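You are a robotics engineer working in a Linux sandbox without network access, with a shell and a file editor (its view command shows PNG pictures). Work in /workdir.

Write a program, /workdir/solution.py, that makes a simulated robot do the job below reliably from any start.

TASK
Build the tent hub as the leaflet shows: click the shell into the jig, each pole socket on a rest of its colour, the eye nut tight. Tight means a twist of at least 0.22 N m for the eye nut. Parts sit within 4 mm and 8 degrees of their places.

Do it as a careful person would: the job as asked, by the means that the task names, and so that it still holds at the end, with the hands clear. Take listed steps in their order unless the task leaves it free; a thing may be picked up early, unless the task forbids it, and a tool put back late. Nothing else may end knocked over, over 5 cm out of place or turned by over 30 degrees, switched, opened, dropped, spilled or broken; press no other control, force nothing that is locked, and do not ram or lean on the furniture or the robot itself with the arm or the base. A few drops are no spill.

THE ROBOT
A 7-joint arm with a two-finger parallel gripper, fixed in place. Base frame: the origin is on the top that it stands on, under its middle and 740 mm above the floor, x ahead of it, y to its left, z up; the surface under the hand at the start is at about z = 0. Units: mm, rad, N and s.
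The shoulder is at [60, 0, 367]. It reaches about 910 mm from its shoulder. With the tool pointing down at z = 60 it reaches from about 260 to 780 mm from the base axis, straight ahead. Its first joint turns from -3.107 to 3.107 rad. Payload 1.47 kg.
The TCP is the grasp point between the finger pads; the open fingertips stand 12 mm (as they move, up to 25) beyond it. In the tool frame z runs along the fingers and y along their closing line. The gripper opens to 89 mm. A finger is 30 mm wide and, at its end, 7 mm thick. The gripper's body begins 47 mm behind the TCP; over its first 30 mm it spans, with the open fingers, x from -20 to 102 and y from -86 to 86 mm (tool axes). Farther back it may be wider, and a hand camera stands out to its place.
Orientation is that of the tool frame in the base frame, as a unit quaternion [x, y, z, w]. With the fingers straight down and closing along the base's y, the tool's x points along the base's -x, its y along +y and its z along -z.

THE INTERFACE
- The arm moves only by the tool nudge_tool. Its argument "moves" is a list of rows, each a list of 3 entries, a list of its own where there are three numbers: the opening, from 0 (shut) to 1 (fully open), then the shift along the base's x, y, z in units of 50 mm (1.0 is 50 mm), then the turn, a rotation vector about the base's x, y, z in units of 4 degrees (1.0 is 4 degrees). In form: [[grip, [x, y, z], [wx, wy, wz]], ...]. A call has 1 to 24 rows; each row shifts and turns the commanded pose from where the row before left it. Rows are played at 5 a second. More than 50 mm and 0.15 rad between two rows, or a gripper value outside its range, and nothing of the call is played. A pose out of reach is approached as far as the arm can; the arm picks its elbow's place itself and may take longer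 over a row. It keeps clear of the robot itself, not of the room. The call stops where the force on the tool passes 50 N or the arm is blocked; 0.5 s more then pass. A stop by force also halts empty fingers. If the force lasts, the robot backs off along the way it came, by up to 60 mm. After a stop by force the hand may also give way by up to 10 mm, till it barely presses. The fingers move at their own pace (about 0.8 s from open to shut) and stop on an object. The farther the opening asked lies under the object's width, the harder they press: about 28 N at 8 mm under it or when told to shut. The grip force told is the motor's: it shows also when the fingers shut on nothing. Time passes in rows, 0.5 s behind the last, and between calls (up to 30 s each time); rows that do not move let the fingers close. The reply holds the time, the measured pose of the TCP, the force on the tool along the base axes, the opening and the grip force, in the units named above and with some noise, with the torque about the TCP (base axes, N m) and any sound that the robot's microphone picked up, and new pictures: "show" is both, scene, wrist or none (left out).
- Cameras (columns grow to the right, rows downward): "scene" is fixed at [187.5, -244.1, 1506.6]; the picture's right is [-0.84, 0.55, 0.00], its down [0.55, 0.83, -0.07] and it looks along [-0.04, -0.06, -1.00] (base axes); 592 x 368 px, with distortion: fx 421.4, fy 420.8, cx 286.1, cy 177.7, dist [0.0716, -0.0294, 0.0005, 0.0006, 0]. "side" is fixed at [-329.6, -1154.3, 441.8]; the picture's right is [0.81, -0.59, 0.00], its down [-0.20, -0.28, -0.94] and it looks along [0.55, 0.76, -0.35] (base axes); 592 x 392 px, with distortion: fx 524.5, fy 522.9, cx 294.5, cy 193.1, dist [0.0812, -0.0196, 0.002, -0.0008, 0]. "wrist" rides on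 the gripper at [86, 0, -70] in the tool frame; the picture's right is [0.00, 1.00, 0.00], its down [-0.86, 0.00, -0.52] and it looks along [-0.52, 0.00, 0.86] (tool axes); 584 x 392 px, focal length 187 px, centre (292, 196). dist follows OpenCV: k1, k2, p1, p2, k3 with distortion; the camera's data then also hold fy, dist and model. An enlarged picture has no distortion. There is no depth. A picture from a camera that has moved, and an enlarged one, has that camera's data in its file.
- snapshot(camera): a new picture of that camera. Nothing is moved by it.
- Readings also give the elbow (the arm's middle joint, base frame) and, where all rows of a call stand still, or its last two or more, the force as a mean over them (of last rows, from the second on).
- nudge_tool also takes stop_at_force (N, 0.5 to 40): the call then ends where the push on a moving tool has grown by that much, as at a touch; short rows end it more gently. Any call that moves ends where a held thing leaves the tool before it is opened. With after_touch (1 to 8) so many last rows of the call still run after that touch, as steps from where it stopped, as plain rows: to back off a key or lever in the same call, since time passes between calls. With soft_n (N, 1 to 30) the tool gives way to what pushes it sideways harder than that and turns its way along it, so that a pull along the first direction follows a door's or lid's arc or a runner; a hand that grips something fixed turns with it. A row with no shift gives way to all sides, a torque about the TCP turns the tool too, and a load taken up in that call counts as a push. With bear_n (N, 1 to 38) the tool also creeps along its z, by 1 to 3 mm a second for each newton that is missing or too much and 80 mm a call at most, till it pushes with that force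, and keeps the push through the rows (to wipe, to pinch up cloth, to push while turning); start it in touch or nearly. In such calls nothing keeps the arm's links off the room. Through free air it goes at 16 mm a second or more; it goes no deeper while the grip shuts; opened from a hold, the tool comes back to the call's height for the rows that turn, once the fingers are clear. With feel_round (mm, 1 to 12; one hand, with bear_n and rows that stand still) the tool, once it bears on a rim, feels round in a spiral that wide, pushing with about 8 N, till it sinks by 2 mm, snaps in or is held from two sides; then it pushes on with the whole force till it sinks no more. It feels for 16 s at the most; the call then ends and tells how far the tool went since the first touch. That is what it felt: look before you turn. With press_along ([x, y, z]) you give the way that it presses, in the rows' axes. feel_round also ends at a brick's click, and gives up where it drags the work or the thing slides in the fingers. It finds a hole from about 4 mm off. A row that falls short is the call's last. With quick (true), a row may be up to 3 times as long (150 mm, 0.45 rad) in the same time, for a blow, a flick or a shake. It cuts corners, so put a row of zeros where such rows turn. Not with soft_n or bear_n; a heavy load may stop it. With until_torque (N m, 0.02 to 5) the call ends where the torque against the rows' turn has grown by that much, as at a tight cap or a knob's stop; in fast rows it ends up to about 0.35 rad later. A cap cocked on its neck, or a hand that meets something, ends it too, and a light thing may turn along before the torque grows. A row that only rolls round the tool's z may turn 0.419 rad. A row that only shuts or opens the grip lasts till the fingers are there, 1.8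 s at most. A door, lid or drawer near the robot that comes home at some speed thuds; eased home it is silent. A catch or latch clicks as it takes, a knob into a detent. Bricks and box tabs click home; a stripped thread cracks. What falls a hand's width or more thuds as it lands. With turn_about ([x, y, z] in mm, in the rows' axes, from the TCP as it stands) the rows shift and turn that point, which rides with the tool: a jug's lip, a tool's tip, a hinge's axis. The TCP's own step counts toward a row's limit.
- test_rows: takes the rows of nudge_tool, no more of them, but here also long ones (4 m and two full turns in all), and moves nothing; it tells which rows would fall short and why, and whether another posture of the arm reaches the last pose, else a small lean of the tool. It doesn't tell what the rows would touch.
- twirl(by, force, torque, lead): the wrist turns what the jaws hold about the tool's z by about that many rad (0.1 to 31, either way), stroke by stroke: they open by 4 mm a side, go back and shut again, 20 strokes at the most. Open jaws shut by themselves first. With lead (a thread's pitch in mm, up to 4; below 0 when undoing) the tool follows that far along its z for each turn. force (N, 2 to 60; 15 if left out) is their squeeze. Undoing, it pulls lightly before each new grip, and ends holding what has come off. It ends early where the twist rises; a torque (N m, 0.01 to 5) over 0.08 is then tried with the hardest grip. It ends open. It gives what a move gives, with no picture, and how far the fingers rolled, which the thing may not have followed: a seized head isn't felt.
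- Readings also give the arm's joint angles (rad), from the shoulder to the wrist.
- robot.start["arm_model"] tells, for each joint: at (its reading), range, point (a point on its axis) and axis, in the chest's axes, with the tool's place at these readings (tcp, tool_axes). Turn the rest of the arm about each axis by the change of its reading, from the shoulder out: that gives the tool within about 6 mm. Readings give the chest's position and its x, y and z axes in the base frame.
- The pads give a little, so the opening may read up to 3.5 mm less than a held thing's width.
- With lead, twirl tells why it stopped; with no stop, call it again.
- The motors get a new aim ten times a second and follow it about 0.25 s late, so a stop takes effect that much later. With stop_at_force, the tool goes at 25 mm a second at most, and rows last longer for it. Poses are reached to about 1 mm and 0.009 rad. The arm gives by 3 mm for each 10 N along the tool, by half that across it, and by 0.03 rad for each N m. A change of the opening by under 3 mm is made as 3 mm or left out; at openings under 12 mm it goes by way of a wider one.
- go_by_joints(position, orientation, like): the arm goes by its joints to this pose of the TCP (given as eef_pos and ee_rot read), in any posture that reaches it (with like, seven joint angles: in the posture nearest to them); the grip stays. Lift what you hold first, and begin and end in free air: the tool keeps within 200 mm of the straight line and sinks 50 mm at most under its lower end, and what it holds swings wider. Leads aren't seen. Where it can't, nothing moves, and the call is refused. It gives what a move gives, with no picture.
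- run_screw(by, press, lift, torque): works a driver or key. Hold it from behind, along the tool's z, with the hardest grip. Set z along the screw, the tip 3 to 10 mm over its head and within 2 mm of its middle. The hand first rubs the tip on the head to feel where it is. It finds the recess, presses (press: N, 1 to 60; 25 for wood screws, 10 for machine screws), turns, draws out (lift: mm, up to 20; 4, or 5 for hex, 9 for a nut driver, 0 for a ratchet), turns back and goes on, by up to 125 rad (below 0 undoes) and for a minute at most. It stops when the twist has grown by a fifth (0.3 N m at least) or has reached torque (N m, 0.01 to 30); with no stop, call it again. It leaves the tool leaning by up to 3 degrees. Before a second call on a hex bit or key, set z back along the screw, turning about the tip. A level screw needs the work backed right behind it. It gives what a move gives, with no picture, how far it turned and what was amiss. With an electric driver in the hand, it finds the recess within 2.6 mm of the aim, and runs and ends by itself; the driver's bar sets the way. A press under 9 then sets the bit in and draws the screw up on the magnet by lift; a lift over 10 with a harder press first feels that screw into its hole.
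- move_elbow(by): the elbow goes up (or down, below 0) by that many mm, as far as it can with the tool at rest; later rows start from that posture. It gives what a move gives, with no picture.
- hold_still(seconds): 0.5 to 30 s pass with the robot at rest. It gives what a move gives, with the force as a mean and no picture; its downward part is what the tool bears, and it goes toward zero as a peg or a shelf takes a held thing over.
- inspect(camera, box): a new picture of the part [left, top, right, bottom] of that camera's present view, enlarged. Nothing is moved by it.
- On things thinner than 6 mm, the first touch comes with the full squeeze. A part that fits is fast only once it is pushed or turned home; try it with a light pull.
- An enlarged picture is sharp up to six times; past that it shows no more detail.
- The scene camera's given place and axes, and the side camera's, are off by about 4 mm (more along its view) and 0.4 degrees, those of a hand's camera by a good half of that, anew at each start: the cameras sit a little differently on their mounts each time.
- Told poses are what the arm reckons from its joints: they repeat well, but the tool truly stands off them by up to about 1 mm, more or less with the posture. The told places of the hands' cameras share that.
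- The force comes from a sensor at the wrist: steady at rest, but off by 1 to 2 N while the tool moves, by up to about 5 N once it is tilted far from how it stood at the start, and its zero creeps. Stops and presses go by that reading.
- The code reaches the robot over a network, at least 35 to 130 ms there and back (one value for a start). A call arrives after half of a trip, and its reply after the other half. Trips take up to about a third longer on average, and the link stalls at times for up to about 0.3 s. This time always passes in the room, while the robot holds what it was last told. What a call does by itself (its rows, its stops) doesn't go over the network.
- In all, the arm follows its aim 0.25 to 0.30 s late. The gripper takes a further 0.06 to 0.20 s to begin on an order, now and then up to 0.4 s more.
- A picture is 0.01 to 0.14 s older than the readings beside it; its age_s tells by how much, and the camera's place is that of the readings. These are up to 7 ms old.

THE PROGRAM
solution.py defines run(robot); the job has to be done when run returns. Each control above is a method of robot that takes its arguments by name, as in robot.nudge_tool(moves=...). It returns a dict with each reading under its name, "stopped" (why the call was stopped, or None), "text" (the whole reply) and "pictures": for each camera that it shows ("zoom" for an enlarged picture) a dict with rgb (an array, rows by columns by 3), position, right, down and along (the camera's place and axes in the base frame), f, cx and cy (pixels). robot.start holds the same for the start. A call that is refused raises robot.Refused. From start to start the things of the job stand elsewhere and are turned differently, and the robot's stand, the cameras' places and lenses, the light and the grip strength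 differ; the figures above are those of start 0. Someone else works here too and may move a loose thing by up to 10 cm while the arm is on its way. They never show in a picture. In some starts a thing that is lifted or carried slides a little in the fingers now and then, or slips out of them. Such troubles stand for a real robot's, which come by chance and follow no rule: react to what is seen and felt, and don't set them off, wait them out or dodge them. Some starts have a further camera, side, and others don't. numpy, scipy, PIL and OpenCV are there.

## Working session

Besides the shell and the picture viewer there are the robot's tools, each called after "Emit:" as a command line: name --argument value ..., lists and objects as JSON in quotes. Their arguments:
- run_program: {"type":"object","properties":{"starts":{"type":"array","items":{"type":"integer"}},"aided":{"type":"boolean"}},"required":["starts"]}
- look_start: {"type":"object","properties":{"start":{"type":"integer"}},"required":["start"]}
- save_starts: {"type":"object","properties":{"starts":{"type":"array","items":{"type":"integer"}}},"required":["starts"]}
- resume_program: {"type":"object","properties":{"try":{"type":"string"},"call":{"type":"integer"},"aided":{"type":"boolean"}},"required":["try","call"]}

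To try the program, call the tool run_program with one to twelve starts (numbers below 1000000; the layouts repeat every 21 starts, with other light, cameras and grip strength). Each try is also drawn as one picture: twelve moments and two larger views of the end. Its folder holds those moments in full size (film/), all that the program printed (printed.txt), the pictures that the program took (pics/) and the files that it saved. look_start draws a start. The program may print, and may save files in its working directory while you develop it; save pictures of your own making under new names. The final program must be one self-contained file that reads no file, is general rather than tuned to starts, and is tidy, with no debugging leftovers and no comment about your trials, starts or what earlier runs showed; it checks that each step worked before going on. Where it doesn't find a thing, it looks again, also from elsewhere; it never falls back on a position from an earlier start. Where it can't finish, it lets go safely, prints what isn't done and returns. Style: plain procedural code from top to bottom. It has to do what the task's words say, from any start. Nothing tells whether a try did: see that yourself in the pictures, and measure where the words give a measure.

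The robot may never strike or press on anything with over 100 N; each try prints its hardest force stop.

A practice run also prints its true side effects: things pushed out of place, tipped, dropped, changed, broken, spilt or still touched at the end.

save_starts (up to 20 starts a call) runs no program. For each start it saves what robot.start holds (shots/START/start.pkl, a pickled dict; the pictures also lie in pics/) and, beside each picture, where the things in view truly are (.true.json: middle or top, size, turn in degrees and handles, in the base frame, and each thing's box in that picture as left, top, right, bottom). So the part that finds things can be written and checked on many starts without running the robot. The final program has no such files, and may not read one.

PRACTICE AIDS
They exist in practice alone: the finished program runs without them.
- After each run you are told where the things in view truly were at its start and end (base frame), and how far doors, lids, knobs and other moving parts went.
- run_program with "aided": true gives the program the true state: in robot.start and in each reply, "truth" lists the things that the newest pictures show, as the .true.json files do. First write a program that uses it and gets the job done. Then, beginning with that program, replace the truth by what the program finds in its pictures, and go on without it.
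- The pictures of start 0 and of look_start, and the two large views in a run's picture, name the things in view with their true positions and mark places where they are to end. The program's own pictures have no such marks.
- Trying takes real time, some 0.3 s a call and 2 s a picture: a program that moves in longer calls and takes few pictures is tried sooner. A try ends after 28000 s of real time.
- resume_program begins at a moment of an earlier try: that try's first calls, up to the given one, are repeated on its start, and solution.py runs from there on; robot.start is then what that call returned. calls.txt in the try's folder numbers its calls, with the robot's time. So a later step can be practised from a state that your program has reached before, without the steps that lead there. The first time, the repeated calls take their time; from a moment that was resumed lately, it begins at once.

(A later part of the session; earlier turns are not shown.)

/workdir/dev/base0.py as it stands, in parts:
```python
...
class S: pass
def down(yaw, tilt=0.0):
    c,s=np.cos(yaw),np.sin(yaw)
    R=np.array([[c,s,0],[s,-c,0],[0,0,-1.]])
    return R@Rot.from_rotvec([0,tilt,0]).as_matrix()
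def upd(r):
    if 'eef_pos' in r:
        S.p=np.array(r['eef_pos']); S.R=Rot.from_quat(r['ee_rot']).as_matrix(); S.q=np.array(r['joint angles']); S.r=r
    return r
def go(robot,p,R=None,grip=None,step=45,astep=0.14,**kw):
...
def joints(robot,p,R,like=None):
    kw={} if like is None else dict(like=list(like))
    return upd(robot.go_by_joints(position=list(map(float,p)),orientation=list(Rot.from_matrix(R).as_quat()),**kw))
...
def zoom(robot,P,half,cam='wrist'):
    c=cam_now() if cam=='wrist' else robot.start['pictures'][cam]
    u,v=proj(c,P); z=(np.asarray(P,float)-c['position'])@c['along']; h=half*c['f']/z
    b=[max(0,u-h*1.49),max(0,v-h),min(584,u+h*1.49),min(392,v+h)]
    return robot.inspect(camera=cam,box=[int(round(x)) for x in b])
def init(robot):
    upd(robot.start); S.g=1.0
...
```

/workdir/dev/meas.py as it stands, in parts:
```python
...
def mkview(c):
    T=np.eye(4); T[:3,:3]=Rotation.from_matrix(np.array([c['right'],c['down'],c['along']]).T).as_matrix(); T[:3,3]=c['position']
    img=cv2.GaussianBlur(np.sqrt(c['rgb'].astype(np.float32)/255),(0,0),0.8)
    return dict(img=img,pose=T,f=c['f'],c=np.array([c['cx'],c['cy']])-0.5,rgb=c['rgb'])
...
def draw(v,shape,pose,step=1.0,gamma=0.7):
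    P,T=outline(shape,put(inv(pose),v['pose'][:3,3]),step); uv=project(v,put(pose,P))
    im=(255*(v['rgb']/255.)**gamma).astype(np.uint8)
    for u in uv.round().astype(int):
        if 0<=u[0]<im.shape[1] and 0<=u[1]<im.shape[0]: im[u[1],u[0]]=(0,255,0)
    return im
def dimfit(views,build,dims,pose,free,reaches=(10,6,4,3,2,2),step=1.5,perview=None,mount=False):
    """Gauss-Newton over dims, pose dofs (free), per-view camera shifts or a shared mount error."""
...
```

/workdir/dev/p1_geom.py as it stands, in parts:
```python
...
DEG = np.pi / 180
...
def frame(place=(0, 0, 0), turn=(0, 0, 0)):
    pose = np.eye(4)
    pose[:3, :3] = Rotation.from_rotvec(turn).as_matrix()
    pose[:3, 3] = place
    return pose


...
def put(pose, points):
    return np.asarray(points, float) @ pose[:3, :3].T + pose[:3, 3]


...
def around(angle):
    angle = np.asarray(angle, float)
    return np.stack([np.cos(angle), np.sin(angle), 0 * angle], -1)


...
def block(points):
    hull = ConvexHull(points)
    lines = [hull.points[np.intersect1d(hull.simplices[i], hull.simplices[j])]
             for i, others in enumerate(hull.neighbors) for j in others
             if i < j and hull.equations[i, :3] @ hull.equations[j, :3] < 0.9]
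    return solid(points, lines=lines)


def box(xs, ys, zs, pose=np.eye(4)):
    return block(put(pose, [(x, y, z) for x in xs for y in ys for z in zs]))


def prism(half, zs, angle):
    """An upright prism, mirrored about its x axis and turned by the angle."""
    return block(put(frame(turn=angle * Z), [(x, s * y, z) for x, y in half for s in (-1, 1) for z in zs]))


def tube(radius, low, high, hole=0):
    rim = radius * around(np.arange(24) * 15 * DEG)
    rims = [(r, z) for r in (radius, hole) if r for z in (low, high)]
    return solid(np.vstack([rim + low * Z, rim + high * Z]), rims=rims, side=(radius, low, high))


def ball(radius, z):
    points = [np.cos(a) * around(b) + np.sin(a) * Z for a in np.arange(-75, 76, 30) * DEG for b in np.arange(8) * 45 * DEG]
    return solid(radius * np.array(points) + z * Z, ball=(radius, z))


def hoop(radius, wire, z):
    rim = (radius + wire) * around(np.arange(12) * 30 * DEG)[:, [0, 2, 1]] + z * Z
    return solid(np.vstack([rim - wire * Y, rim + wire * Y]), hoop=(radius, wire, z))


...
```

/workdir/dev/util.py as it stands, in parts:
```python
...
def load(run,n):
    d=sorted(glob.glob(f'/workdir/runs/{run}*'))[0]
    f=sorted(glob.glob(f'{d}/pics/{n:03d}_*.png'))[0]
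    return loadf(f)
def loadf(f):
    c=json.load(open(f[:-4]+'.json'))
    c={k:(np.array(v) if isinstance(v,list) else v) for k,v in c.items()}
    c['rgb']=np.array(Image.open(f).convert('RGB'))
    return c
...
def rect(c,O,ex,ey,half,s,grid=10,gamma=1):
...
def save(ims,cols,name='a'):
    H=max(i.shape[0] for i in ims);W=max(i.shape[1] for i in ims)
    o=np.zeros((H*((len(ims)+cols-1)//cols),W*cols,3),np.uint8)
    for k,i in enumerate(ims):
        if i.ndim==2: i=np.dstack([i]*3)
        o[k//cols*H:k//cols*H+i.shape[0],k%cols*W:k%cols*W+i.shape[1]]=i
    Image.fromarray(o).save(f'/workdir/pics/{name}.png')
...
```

View /workdir/pics/a.png

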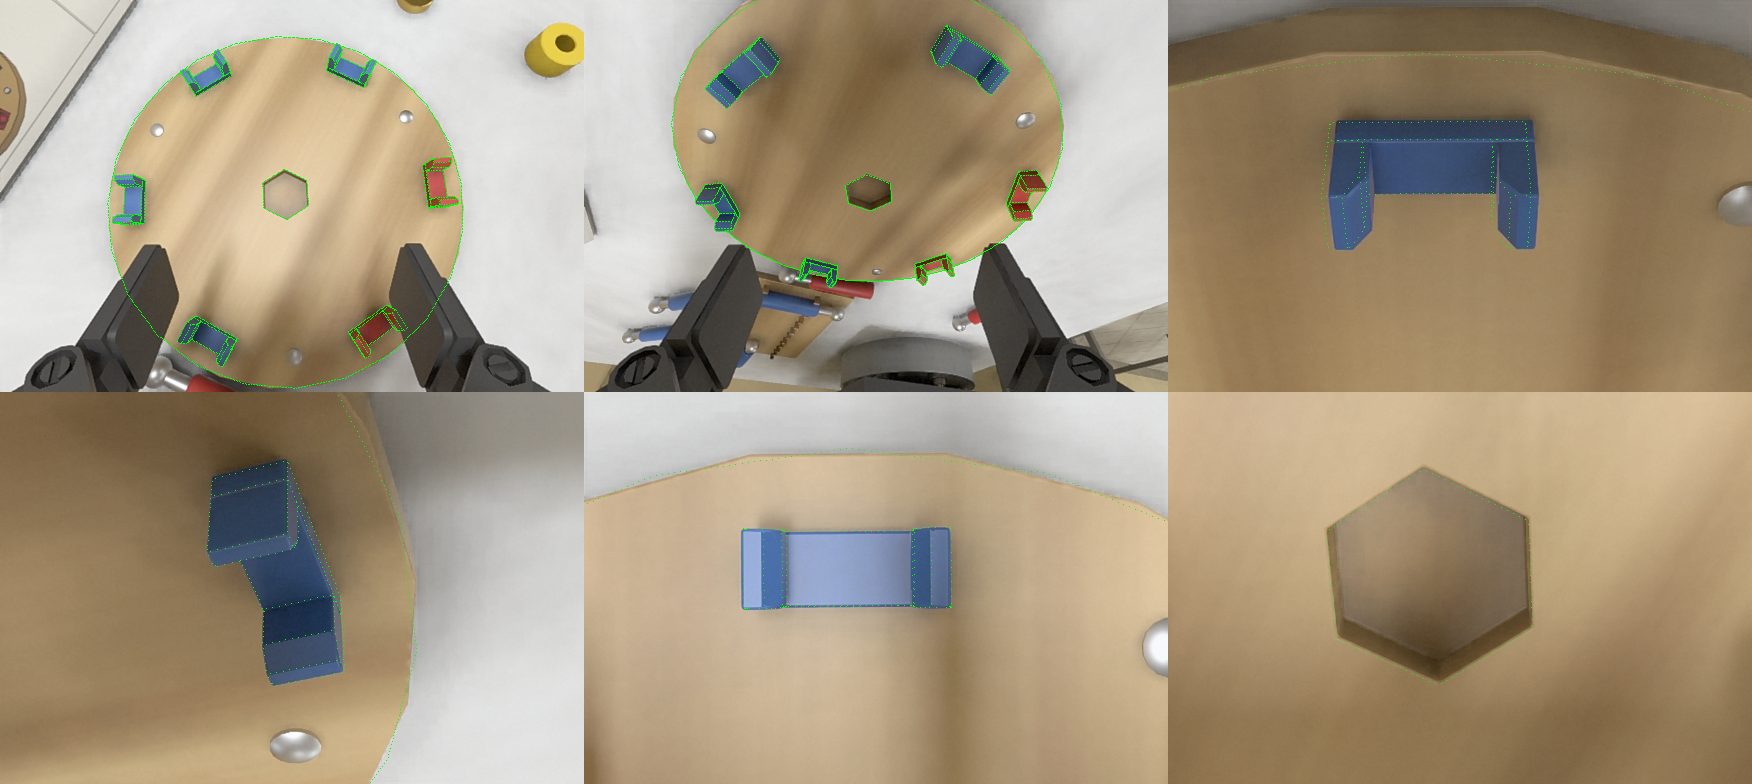

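```bash
cd /workdir; cat > /tmp/t.py <<'E'
exec(open('/workdir/dev/meas.py').read())
def jig(r0,r1,w,wi,zf,zt,zc,wc,hexr,R,H=12):
    rim=R*around(np.arange(25)*15*DEG+7.5*DEG)
    sh=[tube(R,0,H)]; sh[0]['rims']=[]; del sh[0]['side']
    for k in range(6):
        T=frame(turn=k*60*DEG*Z)
        sh.append(box((r0,r1),(-w,w),(H,zf),T))
        for s in (-1,1):
            sh.append(block(put(T,[(x,s*y,z) for x in (r0,r1) for y,z in [(w,zf),(wi,zf),(wi,zc),(wc,zt),(w,zt)]])))
    hx=hexr/np.cos(30*DEG)*around((np.arange(7)*60+30)*DEG)+H*Z
    sh[0]['lines']=[hx[i:i+2] for i in range(6)]+[rim[i:i+2]+H*Z for i in range(24)]
    return sh
def V(run,ns):
    vs=[mkview(load(run,n)) for n in ns]
    for v in vs: v['pose']=v['pose']@fix
    return vs
fix=np.load('/tmp/fix1.npy')
views=V('003',(6,8,11,16,18))+V('007',(63,66,68,71,73,75,78,80,82))
dims={'r0': 98.26, 'r1': 110.17, 'w': 15.4, 'wi': 9.5, 'zf': 16.12, 'zt': 28.28, 'zc': 23.93, 'wc': 12.41, 'hexr': 15.51, 'R': 123.82}
pose=frame([239.3,-350.7,0],30.16*DEG*Z)
dims,pose,f2=dimfit(views,jig,dims,pose,(0,1,5),mount=True,reaches=(3,2,2,2))
fix=fix@f2; np.save('/tmp/fix2.npy',fix); print(fix[:3,3],np.degrees(Rotation.from_matrix(fix[:3,:3]).as_rotvec()))
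out=[]
def do(views,build,dims,pose,free,show=(1,),**k):
    _,pose,_=dimfit(views,lambda:build(**dims),{},pose,free,reaches=(25,15,10),step=1)
    d,p,_=dimfit(views,build,dims,pose,free,perview=range(1,len(views)),step=1,reaches=(10,8,6,4,3,3),**k)
    for i in show: out.append(draw(views[i],build(**d),p,0.5,0.6))
do(V('007',(86,88,91))+V('003',(29,31)),lambda r,h,hole:[tube(r,0,h,hole)],dict(r=18,h=17,hole=7.5),frame([105,-546,0]),(0,1))
do(V('007',(93,96,98))+V('003',(35,38)),lambda r,h,hole:[tube(r,0,h,hole)],dict(r=15,h=8,hole=4.5),frame([221,-549,0]),(0,1))
do(V('007',(100,102,105))+V('003',(42,44)),lambda R,H,r,h,hole:[tube(R,0,H),tube(r,H,h,hole)],dict(R=48,H=4,r=19,h=18,hole=7.5),frame([-9,-582,0]),(0,1))
do(V('007',(107,109,112))+V('003',(49,)),lambda r,a,b,rn,rb,zb,hole:[tube(r,a,b,hole),tube(rn,zb,a),ball(rb,zb)],dict(r=9,a=-17,b=49,rn=5,rb=9,zb=-40,hole=5.5),frame([28,-227,9],-94*DEG*Z)@frame(turn=90*DEG*Y),(0,1,5))
N=frame([375,-520,9],168*DEG*Z)@frame(turn=104*DEG*X)@frame([0,0,-26.5])
do(V('007',(124,126,129))+V('002',(10,)),lambda r,h,R,a,z,hole:[tube(r,0,h,hole),hoop(R,a,z)],dict(r=12,h=16,R=16,a=4,z=33,hole=4),N,(0,1,2,3,4,5),show=(0,2))
def shell(R,z0,z1,zw,zt,ri,sl,pk,xt,rp,zp,rs,zs):
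    sh=[tube(R,z0,z1),tube(rp,z1,zp),tube(rs,zp,zs)]
    c,s=np.cos(30*DEG),np.sin(30*DEG)
    def onslot(t,off): return (t*c+off*s,t*s-off*c)
    for k in range(6):
        a=(k*60+30)*DEG
        ti=(ri-sl*s)/c
        sh.append(prism([onslot(ti,sl),onslot(np.sqrt(R*R-sl*sl),sl),(R*np.cos(8*DEG),R*np.sin(8*DEG))],(z1,zw),a))
        sh.append(prism([(pk/s,0),onslot((xt-pk*s)/c,pk)],(z1,zt),a))
    return sh
do(V('007',(115,117,120,122))+V('003',(22,24)),shell,dict(R=48,z0=6,z1=10,zw=28,zt=24,ri=36.5,sl=6,pk=9.7,xt=36.3,rp=7,zp=48,rs=4,zs=66),frame([342,-694,0],28*DEG*Z),(0,1,5),show=(0,1,2))
save(out,3)
E
python3 /tmp/t.py
```

```text
{'r0': 98.32, 'r1': 110.19, 'w': 15.42, 'wi': 10.08, 'zf': 16.28, 'zt': 28.41, 'zc': 24.08, 'wc': 12.41, 'hexr': 15.51, 'R': 124.0} pose [ 239.31 -350.7     0.  ] [ 0.    0.   30.15] med 0.31
mount [ 0.03  0.16 -0.23] [ 0.016 -0.006  0.008]
[ 3.21356687  0.30016979 -3.41709967] [-0.22966459  0.02019623  0.11954557]
{} pose [ 103.68 -546.78    0.  ] [0. 0. 0.] med 1.96
{'r': 18.05, 'h': 15.83, 'hole': 7.48} pose [ 103.45 -546.36    0.  ] [0. 0. 0.] med 0.17Traceback (most recent call last):
  File "/tmp/t.py", line 29, in <module>
    do(V('007',(93,96,98))+V('003',(35,38)),lambda r,h,hole:[tube(r,0,h,hole)],dict(r=15,h=8,hole=4.5),frame([221,-549,0]),(0,1))
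       ~^^^^^^^^^^^^^^^^^^
  File "/tmp/t.py", line 14, in V
    vs=[mkview(load(run,n)) for n in ns]
               ~~~~^^^^^^^
  File "/workdir/dev/util.py", line 5, in load
    f=sorted(glob.glob(f'{d}/pics/{n:03d}_*.png'))[0]
      ~~~~~~~~~~~~~~~~~~~~~~~~~~~~~~~~~~~~~~~~~~~~^^^
IndexError: list index out of range
```

View /workdir/pics/a.png

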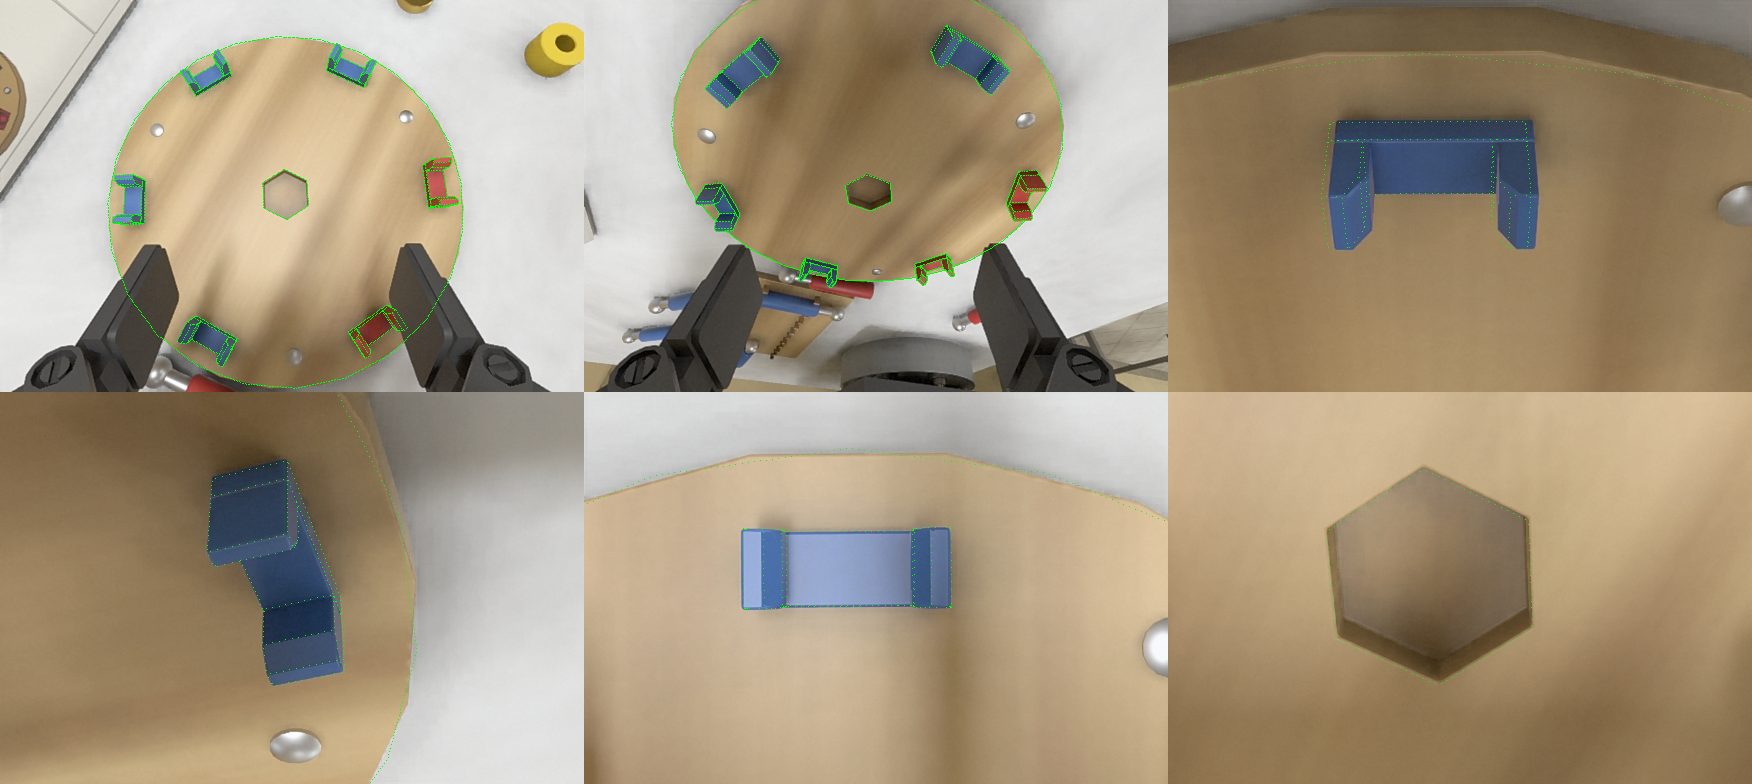

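```bash
cd /workdir; ls runs/007_start0/pics/*.png | xargs -n1 basename | cut -c1-3 | tr '\n' ' '; sed -i 's/(93,96,98)/(93,95,98)/' /tmp/t.py; python3 /tmp/t.py
```

```text
000 000 000 063 066 068 071 073 075 078 080 082 086 088 091 093 095 098 100 102 105 107 109 112 115 117 120 122 124 126 129 131 135 137 140 142 145 147 149 151 {'r0': 98.32, 'r1': 110.19, 'w': 15.42, 'wi': 10.08, 'zf': 16.28, 'zt': 28.41, 'zc': 24.08, 'wc': 12.41, 'hexr': 15.51, 'R': 124.0} pose [ 239.31 -350.7     0.  ] [ 0.    0.   30.15] med 0.31
mount [ 0.03  0.16 -0.23] [ 0.016 -0.006  0.008]
[ 3.21356687  0.30016979 -3.41709967] [-0.22966459  0.02019623  0.11954557]
{} pose [ 103.68 -546.78    0.  ] [0. 0. 0.] med 1.96
{'r': 18.05, 'h': 15.83, 'hole': 7.48} pose [ 103.45 -546.36    0.  ] [0. 0. 0.] med 0.17
{} pose [ 220.43 -549.32    0.  ] [0. 0. 0.] med 2.32
{'r': 14.64, 'h': 7.99, 'hole': 4.7} pose [ 220.32 -549.48    0.  ] [0. 0. 0.] med 0.73
{} pose [  -9.71 -583.07    0.  ] [0. 0. 0.] med 1.05
{'R': 48.28, 'H': 3.6, 'r': 18.97, 'h': 16.54, 'hole': 7.49} pose [  -9.76 -582.86    0.  ] [0. 0. 0.] med 0.26
{} pose [  27.64 -227.9     9.  ] [ 72.18  67.37 -72.18] med 1.07
{'r': 8.62, 'a': -16.66, 'b': 48.95, 'rn': 5.08, 'rb': 8.96, 'zb': -40.3, 'hole': 5.47} pose [  27.53 -227.91    9.  ] [ 72.11  67.42 -72.11] med 0.25
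{} pose [ 369.02 -545.58   14.73] [ 22.44 138.73 106.4 ] med 1.95
{'r': 11.95, 'h': 15.03, 'R': 15.38, 'a': 3.93, 'z': 31.98, 'hole': 2.19} pose [ 369.1  -545.06   14.32] [ 12.79 134.54 107.06] med 0.4
{} pose [ 341.6  -694.27    0.  ] [ 0.    0.   28.26] med 1.42
{'R': 47.38, 'z0': 9.9, 'z1': 14.07, 'zw': 31.95, 'zt': 29.17, 'ri': 35.91, 'sl': 5.86, 'pk': 9.88, 'xt': 35.58, 'rp': 6.82, 'zp': 49.4, 'rs': 4.03, 'zs': 65.55} pose [ 341.93 -693.48    0.  ] [ 0.    0.   28.29] med 0.47
```

View /workdir/pics/a.png

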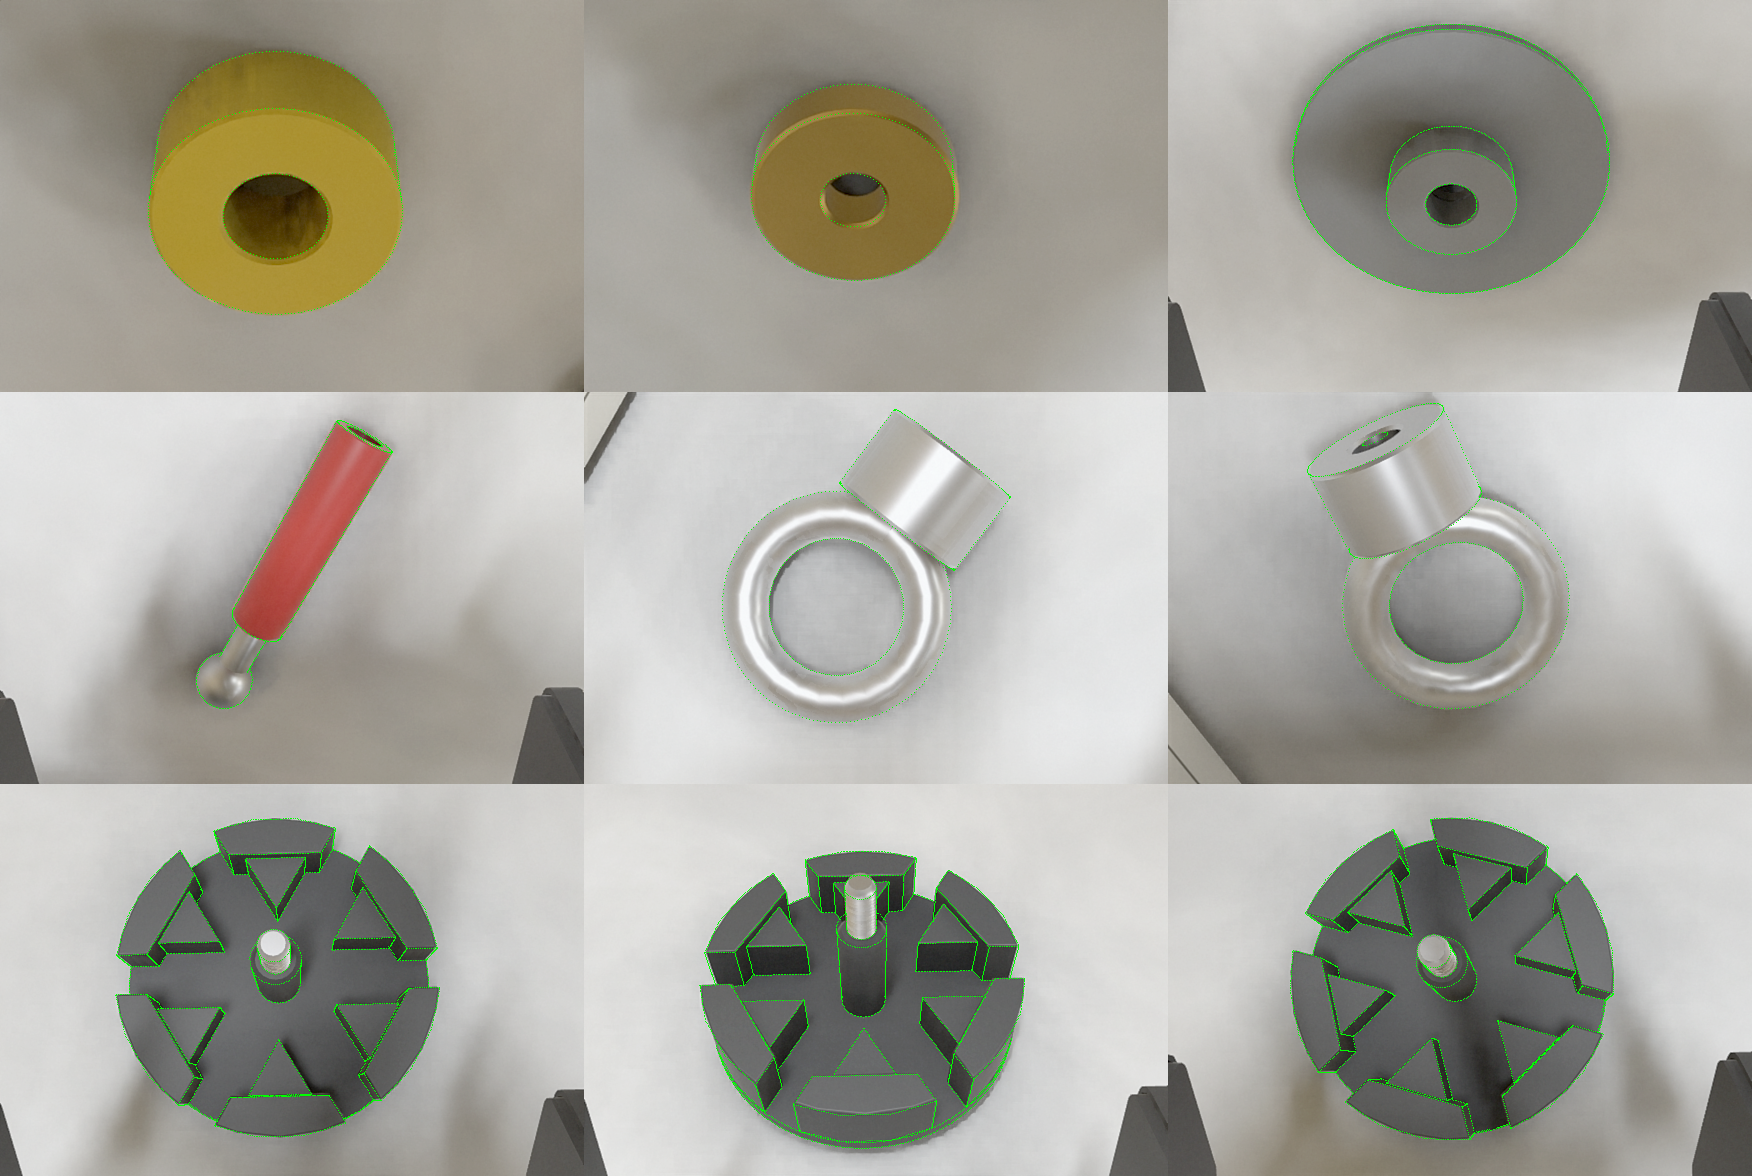

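```bash
cd /workdir
cp /tmp/fix2.npy dev/fix_start0.npy; cat > /tmp/t.py <<'E'
exec(open('/workdir/dev/meas.py').read())
from util import rect
fix=np.load('/tmp/fix2.npy')
def C(run,n):
    c=load(run,n); v=mkview(c); T=v['pose']@fix
    c['position']=T[:3,3]; c['right'],c['down'],c['along']=T[:3,:3].T
    return c
a=np.radians(27); up=np.array([np.sin(a),0,np.cos(a)])
O=np.array([426,-396,2])+up*148
ims=[rect(C('007',135),O,-Y,up,(230,170),1.9,grid=20),rect(C('007',137),O,-Y,up,(230,170),1.9,grid=20),
rect(C('007',140),[235,-65,8],Y,-X,(140,75),3.1,grid=10),rect(C('007',147),[235,-130,17],Y,-X,(70,65),4.5,grid=10),
rect(C('007',149),[0,0,100],Y,-X,(200,200),1.5,grid=20,gamma=.5),rect(C('007',151),[0,0,100],Y,-X,(200,200),1.5,grid=20,gamma=.5)]
save(ims,2)
E
python3 /tmp/t.py
```

```text
(no output)
```

View /workdir/pics/a.png

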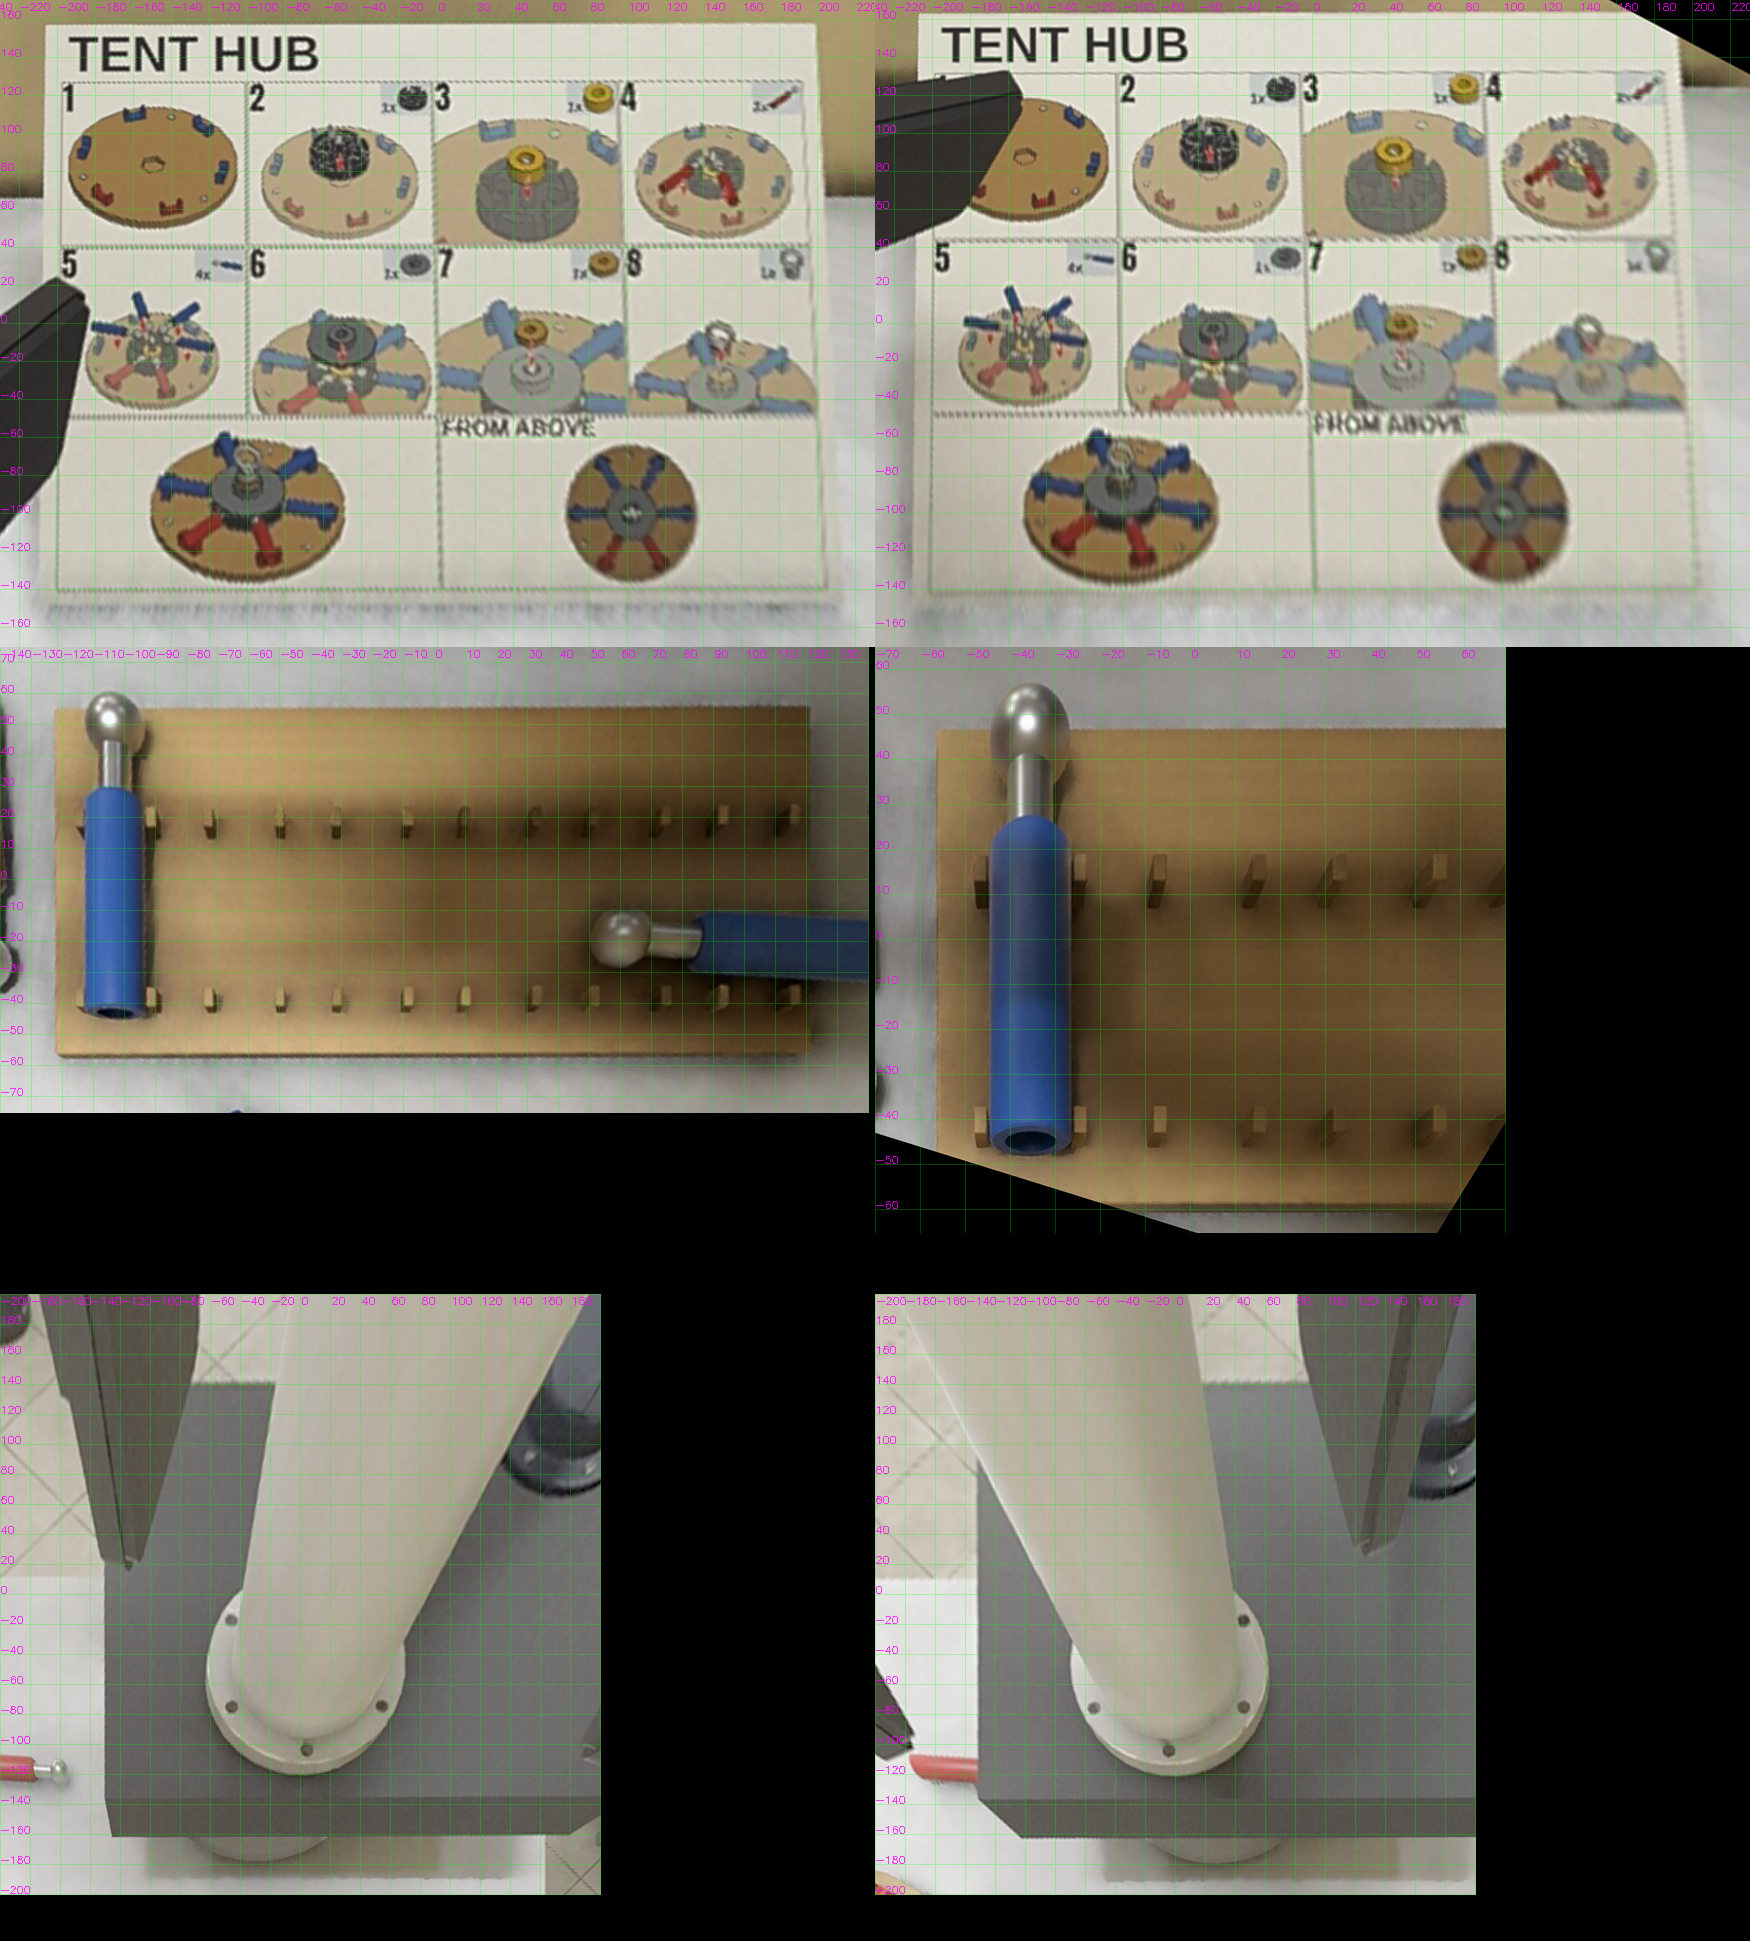

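```bash
cd /workdir; cat > /tmp/t.py <<'E'
exec(open('/workdir/dev/meas.py').read())
from util import rect
O=np.array([100,-500,120+70.])
def ax(y): return around(y),np.cross(-Z,around(y))
ex,ey=ax(-0.63); ex2,ey2=ax(-2.2)
ims=[rect(load('003',55),O,ex,Z,(110,110),2.6),rect(load('003',57),O,-ey2,Z,(110,110),2.6),rect(load('003',62),O,-ey2,Z,(110,110),2.6),
rect(load('003',58),O-50*Z,-ey2,Z,(55,55),5.2,gamma=.6)]
for s in (1,3):
    c=loadf(f'/workdir/shots/{s}/pics/000_scene.png'); ims.append(rect(c,[0,0,100],Y,-X,(280,280),1.02,grid=40,gamma=.6))
save(ims,3)
fix=np.load('/tmp/fix2.npy')
def V(run,ns):
    vs=[mkview(load(run,n)) for n in ns]
    for v in vs: v['pose']=v['pose']@fix
    return vs
def leaf(a,L,w,f,l0,l1,l2,l3):
    T=frame(turn=-a/200*X)
    sh=[box((-w,w),(0,3),(0,L),T)]
    sh[0]['lines']+=[put(T,[(-f,0,z),(f,0,z)]) for z in (l0,l1,l2,l3)]+[put(T,[(x,0,l0),(x,0,l3)]) for x in (-f,0,f)]
    return sh
vs=V('007',(135,137))+V('002',(11,))+[mkview(load('002',1))]
d,p,_=dimfit(vs,leaf,dict(a=29*DEG*200,L=303,w=210,f=202,l0=7,l1=98,l2=187,l3=272),frame([426,-396,2],-90*DEG*Z),(0,1,5),perview=[3],step=5,reaches=(10,8,6,4,3,3))
print(d['a']/200/DEG)
E
python3 /tmp/t.py
```

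```text
{'a': 103.54, 'L': 304.32, 'w': 210.49, 'f': 202.58, 'l0': 3.37, 'l1': 96.73, 'l2': 187.39, 'l3': 272.08} pose [ 424.84 -396.62    2.  ] [  0.     0.   -89.83] med 0.34
29.661924413915877
```

View /workdir/pics/a.png

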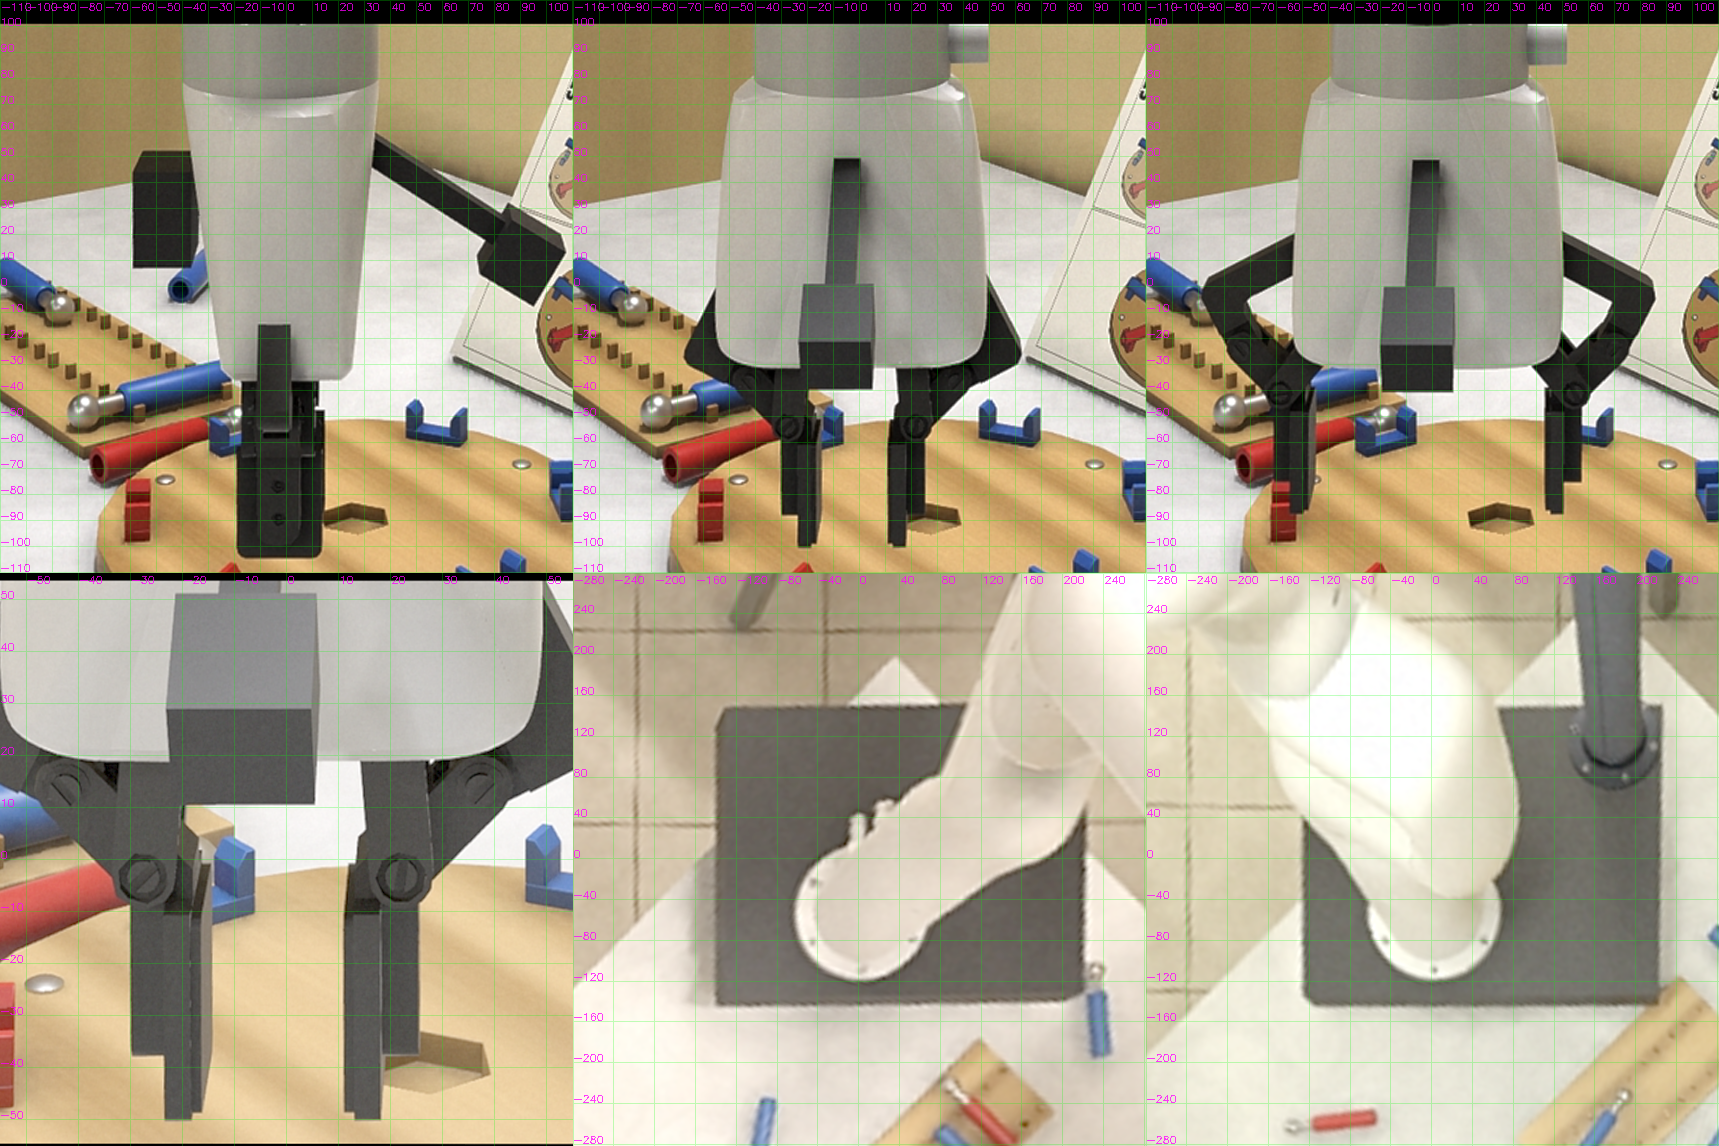

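```bash
cd /workdir
cat > dev/e4.py <<'E'
def rows(robot,rs,**kw):
    r=upd(robot.nudge_tool(moves=[[S.g,list(np.array(a)/50),list(np.array(b)/4)] for a,b in rs],**kw)); return r
def P(tag): print(tag,S.p,np.round(S.R[:2,2],3),'yaw %.1f'%np.degrees(np.arctan2(S.R[1,0],S.R[0,0])),S.r['contact_force'],S.r['torque'],S.r['gripper_width'],S.r['grasp_force'],S.r['stopped'] or '',S.r.get('sound',''))
def run(robot):
    init(robot)
    joints(robot,[230,-380,150],down(-1.1),like=[-1.1,0,0,2,0,1,0]); P('j')
    z=[0,0,0]
    for i in range(2): rows(robot,[(z,z)]); P('zero')
    for i in range(5): rows(robot,[([.3,0,0],z)]); P('+.3x')
    for i in range(5): rows(robot,[([-.3,0,0],z)]); P('-.3x')
    for i in range(4): rows(robot,[([0,0,-20],z),([0,0,20],z)]); P('dn up')
    for i in range(3): rows(robot,[([0,0,20],z),([0,0,-20],z)]); P('up dn')
    print(robot.test_rows(moves=[[1,[0,0,-1],z],[1,[8,-4,0],z]]))
    print(robot.test_rows(moves=[[1,[0,0,-1],z]]))
    print(robot.test_rows(moves=[[1,[-2,3,-2],z]]))
    # shell, tilted pick
    a=np.radians(28.2-90); t=np.radians(15); R=down(a,t)
    B=np.array([342.4,-693.6,0]); tip=B+[0,0,36]+R[:,0]*0
    joints(robot,tip-R[:,2]*25+[0,0,70],R,like=[-1.1,.8,0,1.2,0,1.2,0]); go(robot,S.p,grip=.35)
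    go(robot,tip-R[:,2]*25,R,step=10); P('at'); go(robot,tip-R[:,2]*25,R); P('at')
    T0=(S.p.copy(),S.R.copy())
    S.g=0; r=rows(robot,[(z,z)]); P('shut'); 
    go(robot,S.p+[0,0,80],R,step=20); P('up'); zoom(robot,S.p+S.R[:,2]*30,65)
    zoom(robot,S.p+S.R[:,2]*30,55,'side')
    b=np.radians(30.15-90); R2=down(b,t); J=np.array([239.9,-350.6,0])
    G=J+[0,0,36+12]-R2[:,2]*25
    joints(robot,G+[0,0,60],R2,like=[-1.1,0,0,2,0,1,0]); P('over')
    go(robot,G+[0,0,6],R2,step=15); P('near'); go(robot,G+[0,0,6],R2); P('near'); zoom(robot,J+[0,0,30],65)
    for f in (4,10,20,30):
        r=go(robot,[S.p[0],S.p[1],G[2]-14-f*.3],R2,step=1,stop_at_force=f); P('push %d'%f); print([l for l in r['text'].split('\n') if 'sound' in l or 'click' in l],list(r) if f==4 else '')
    go(robot,S.p+[0,0,1],R2); S.g=.5; rows(robot,[(z,z)]); go(robot,S.p+[0,0,60],R2); zoom(robot,J+[0,0,30],65)
E
cat dev/base0.py dev/e4.py > solution.py
```

```text
(no output)
```

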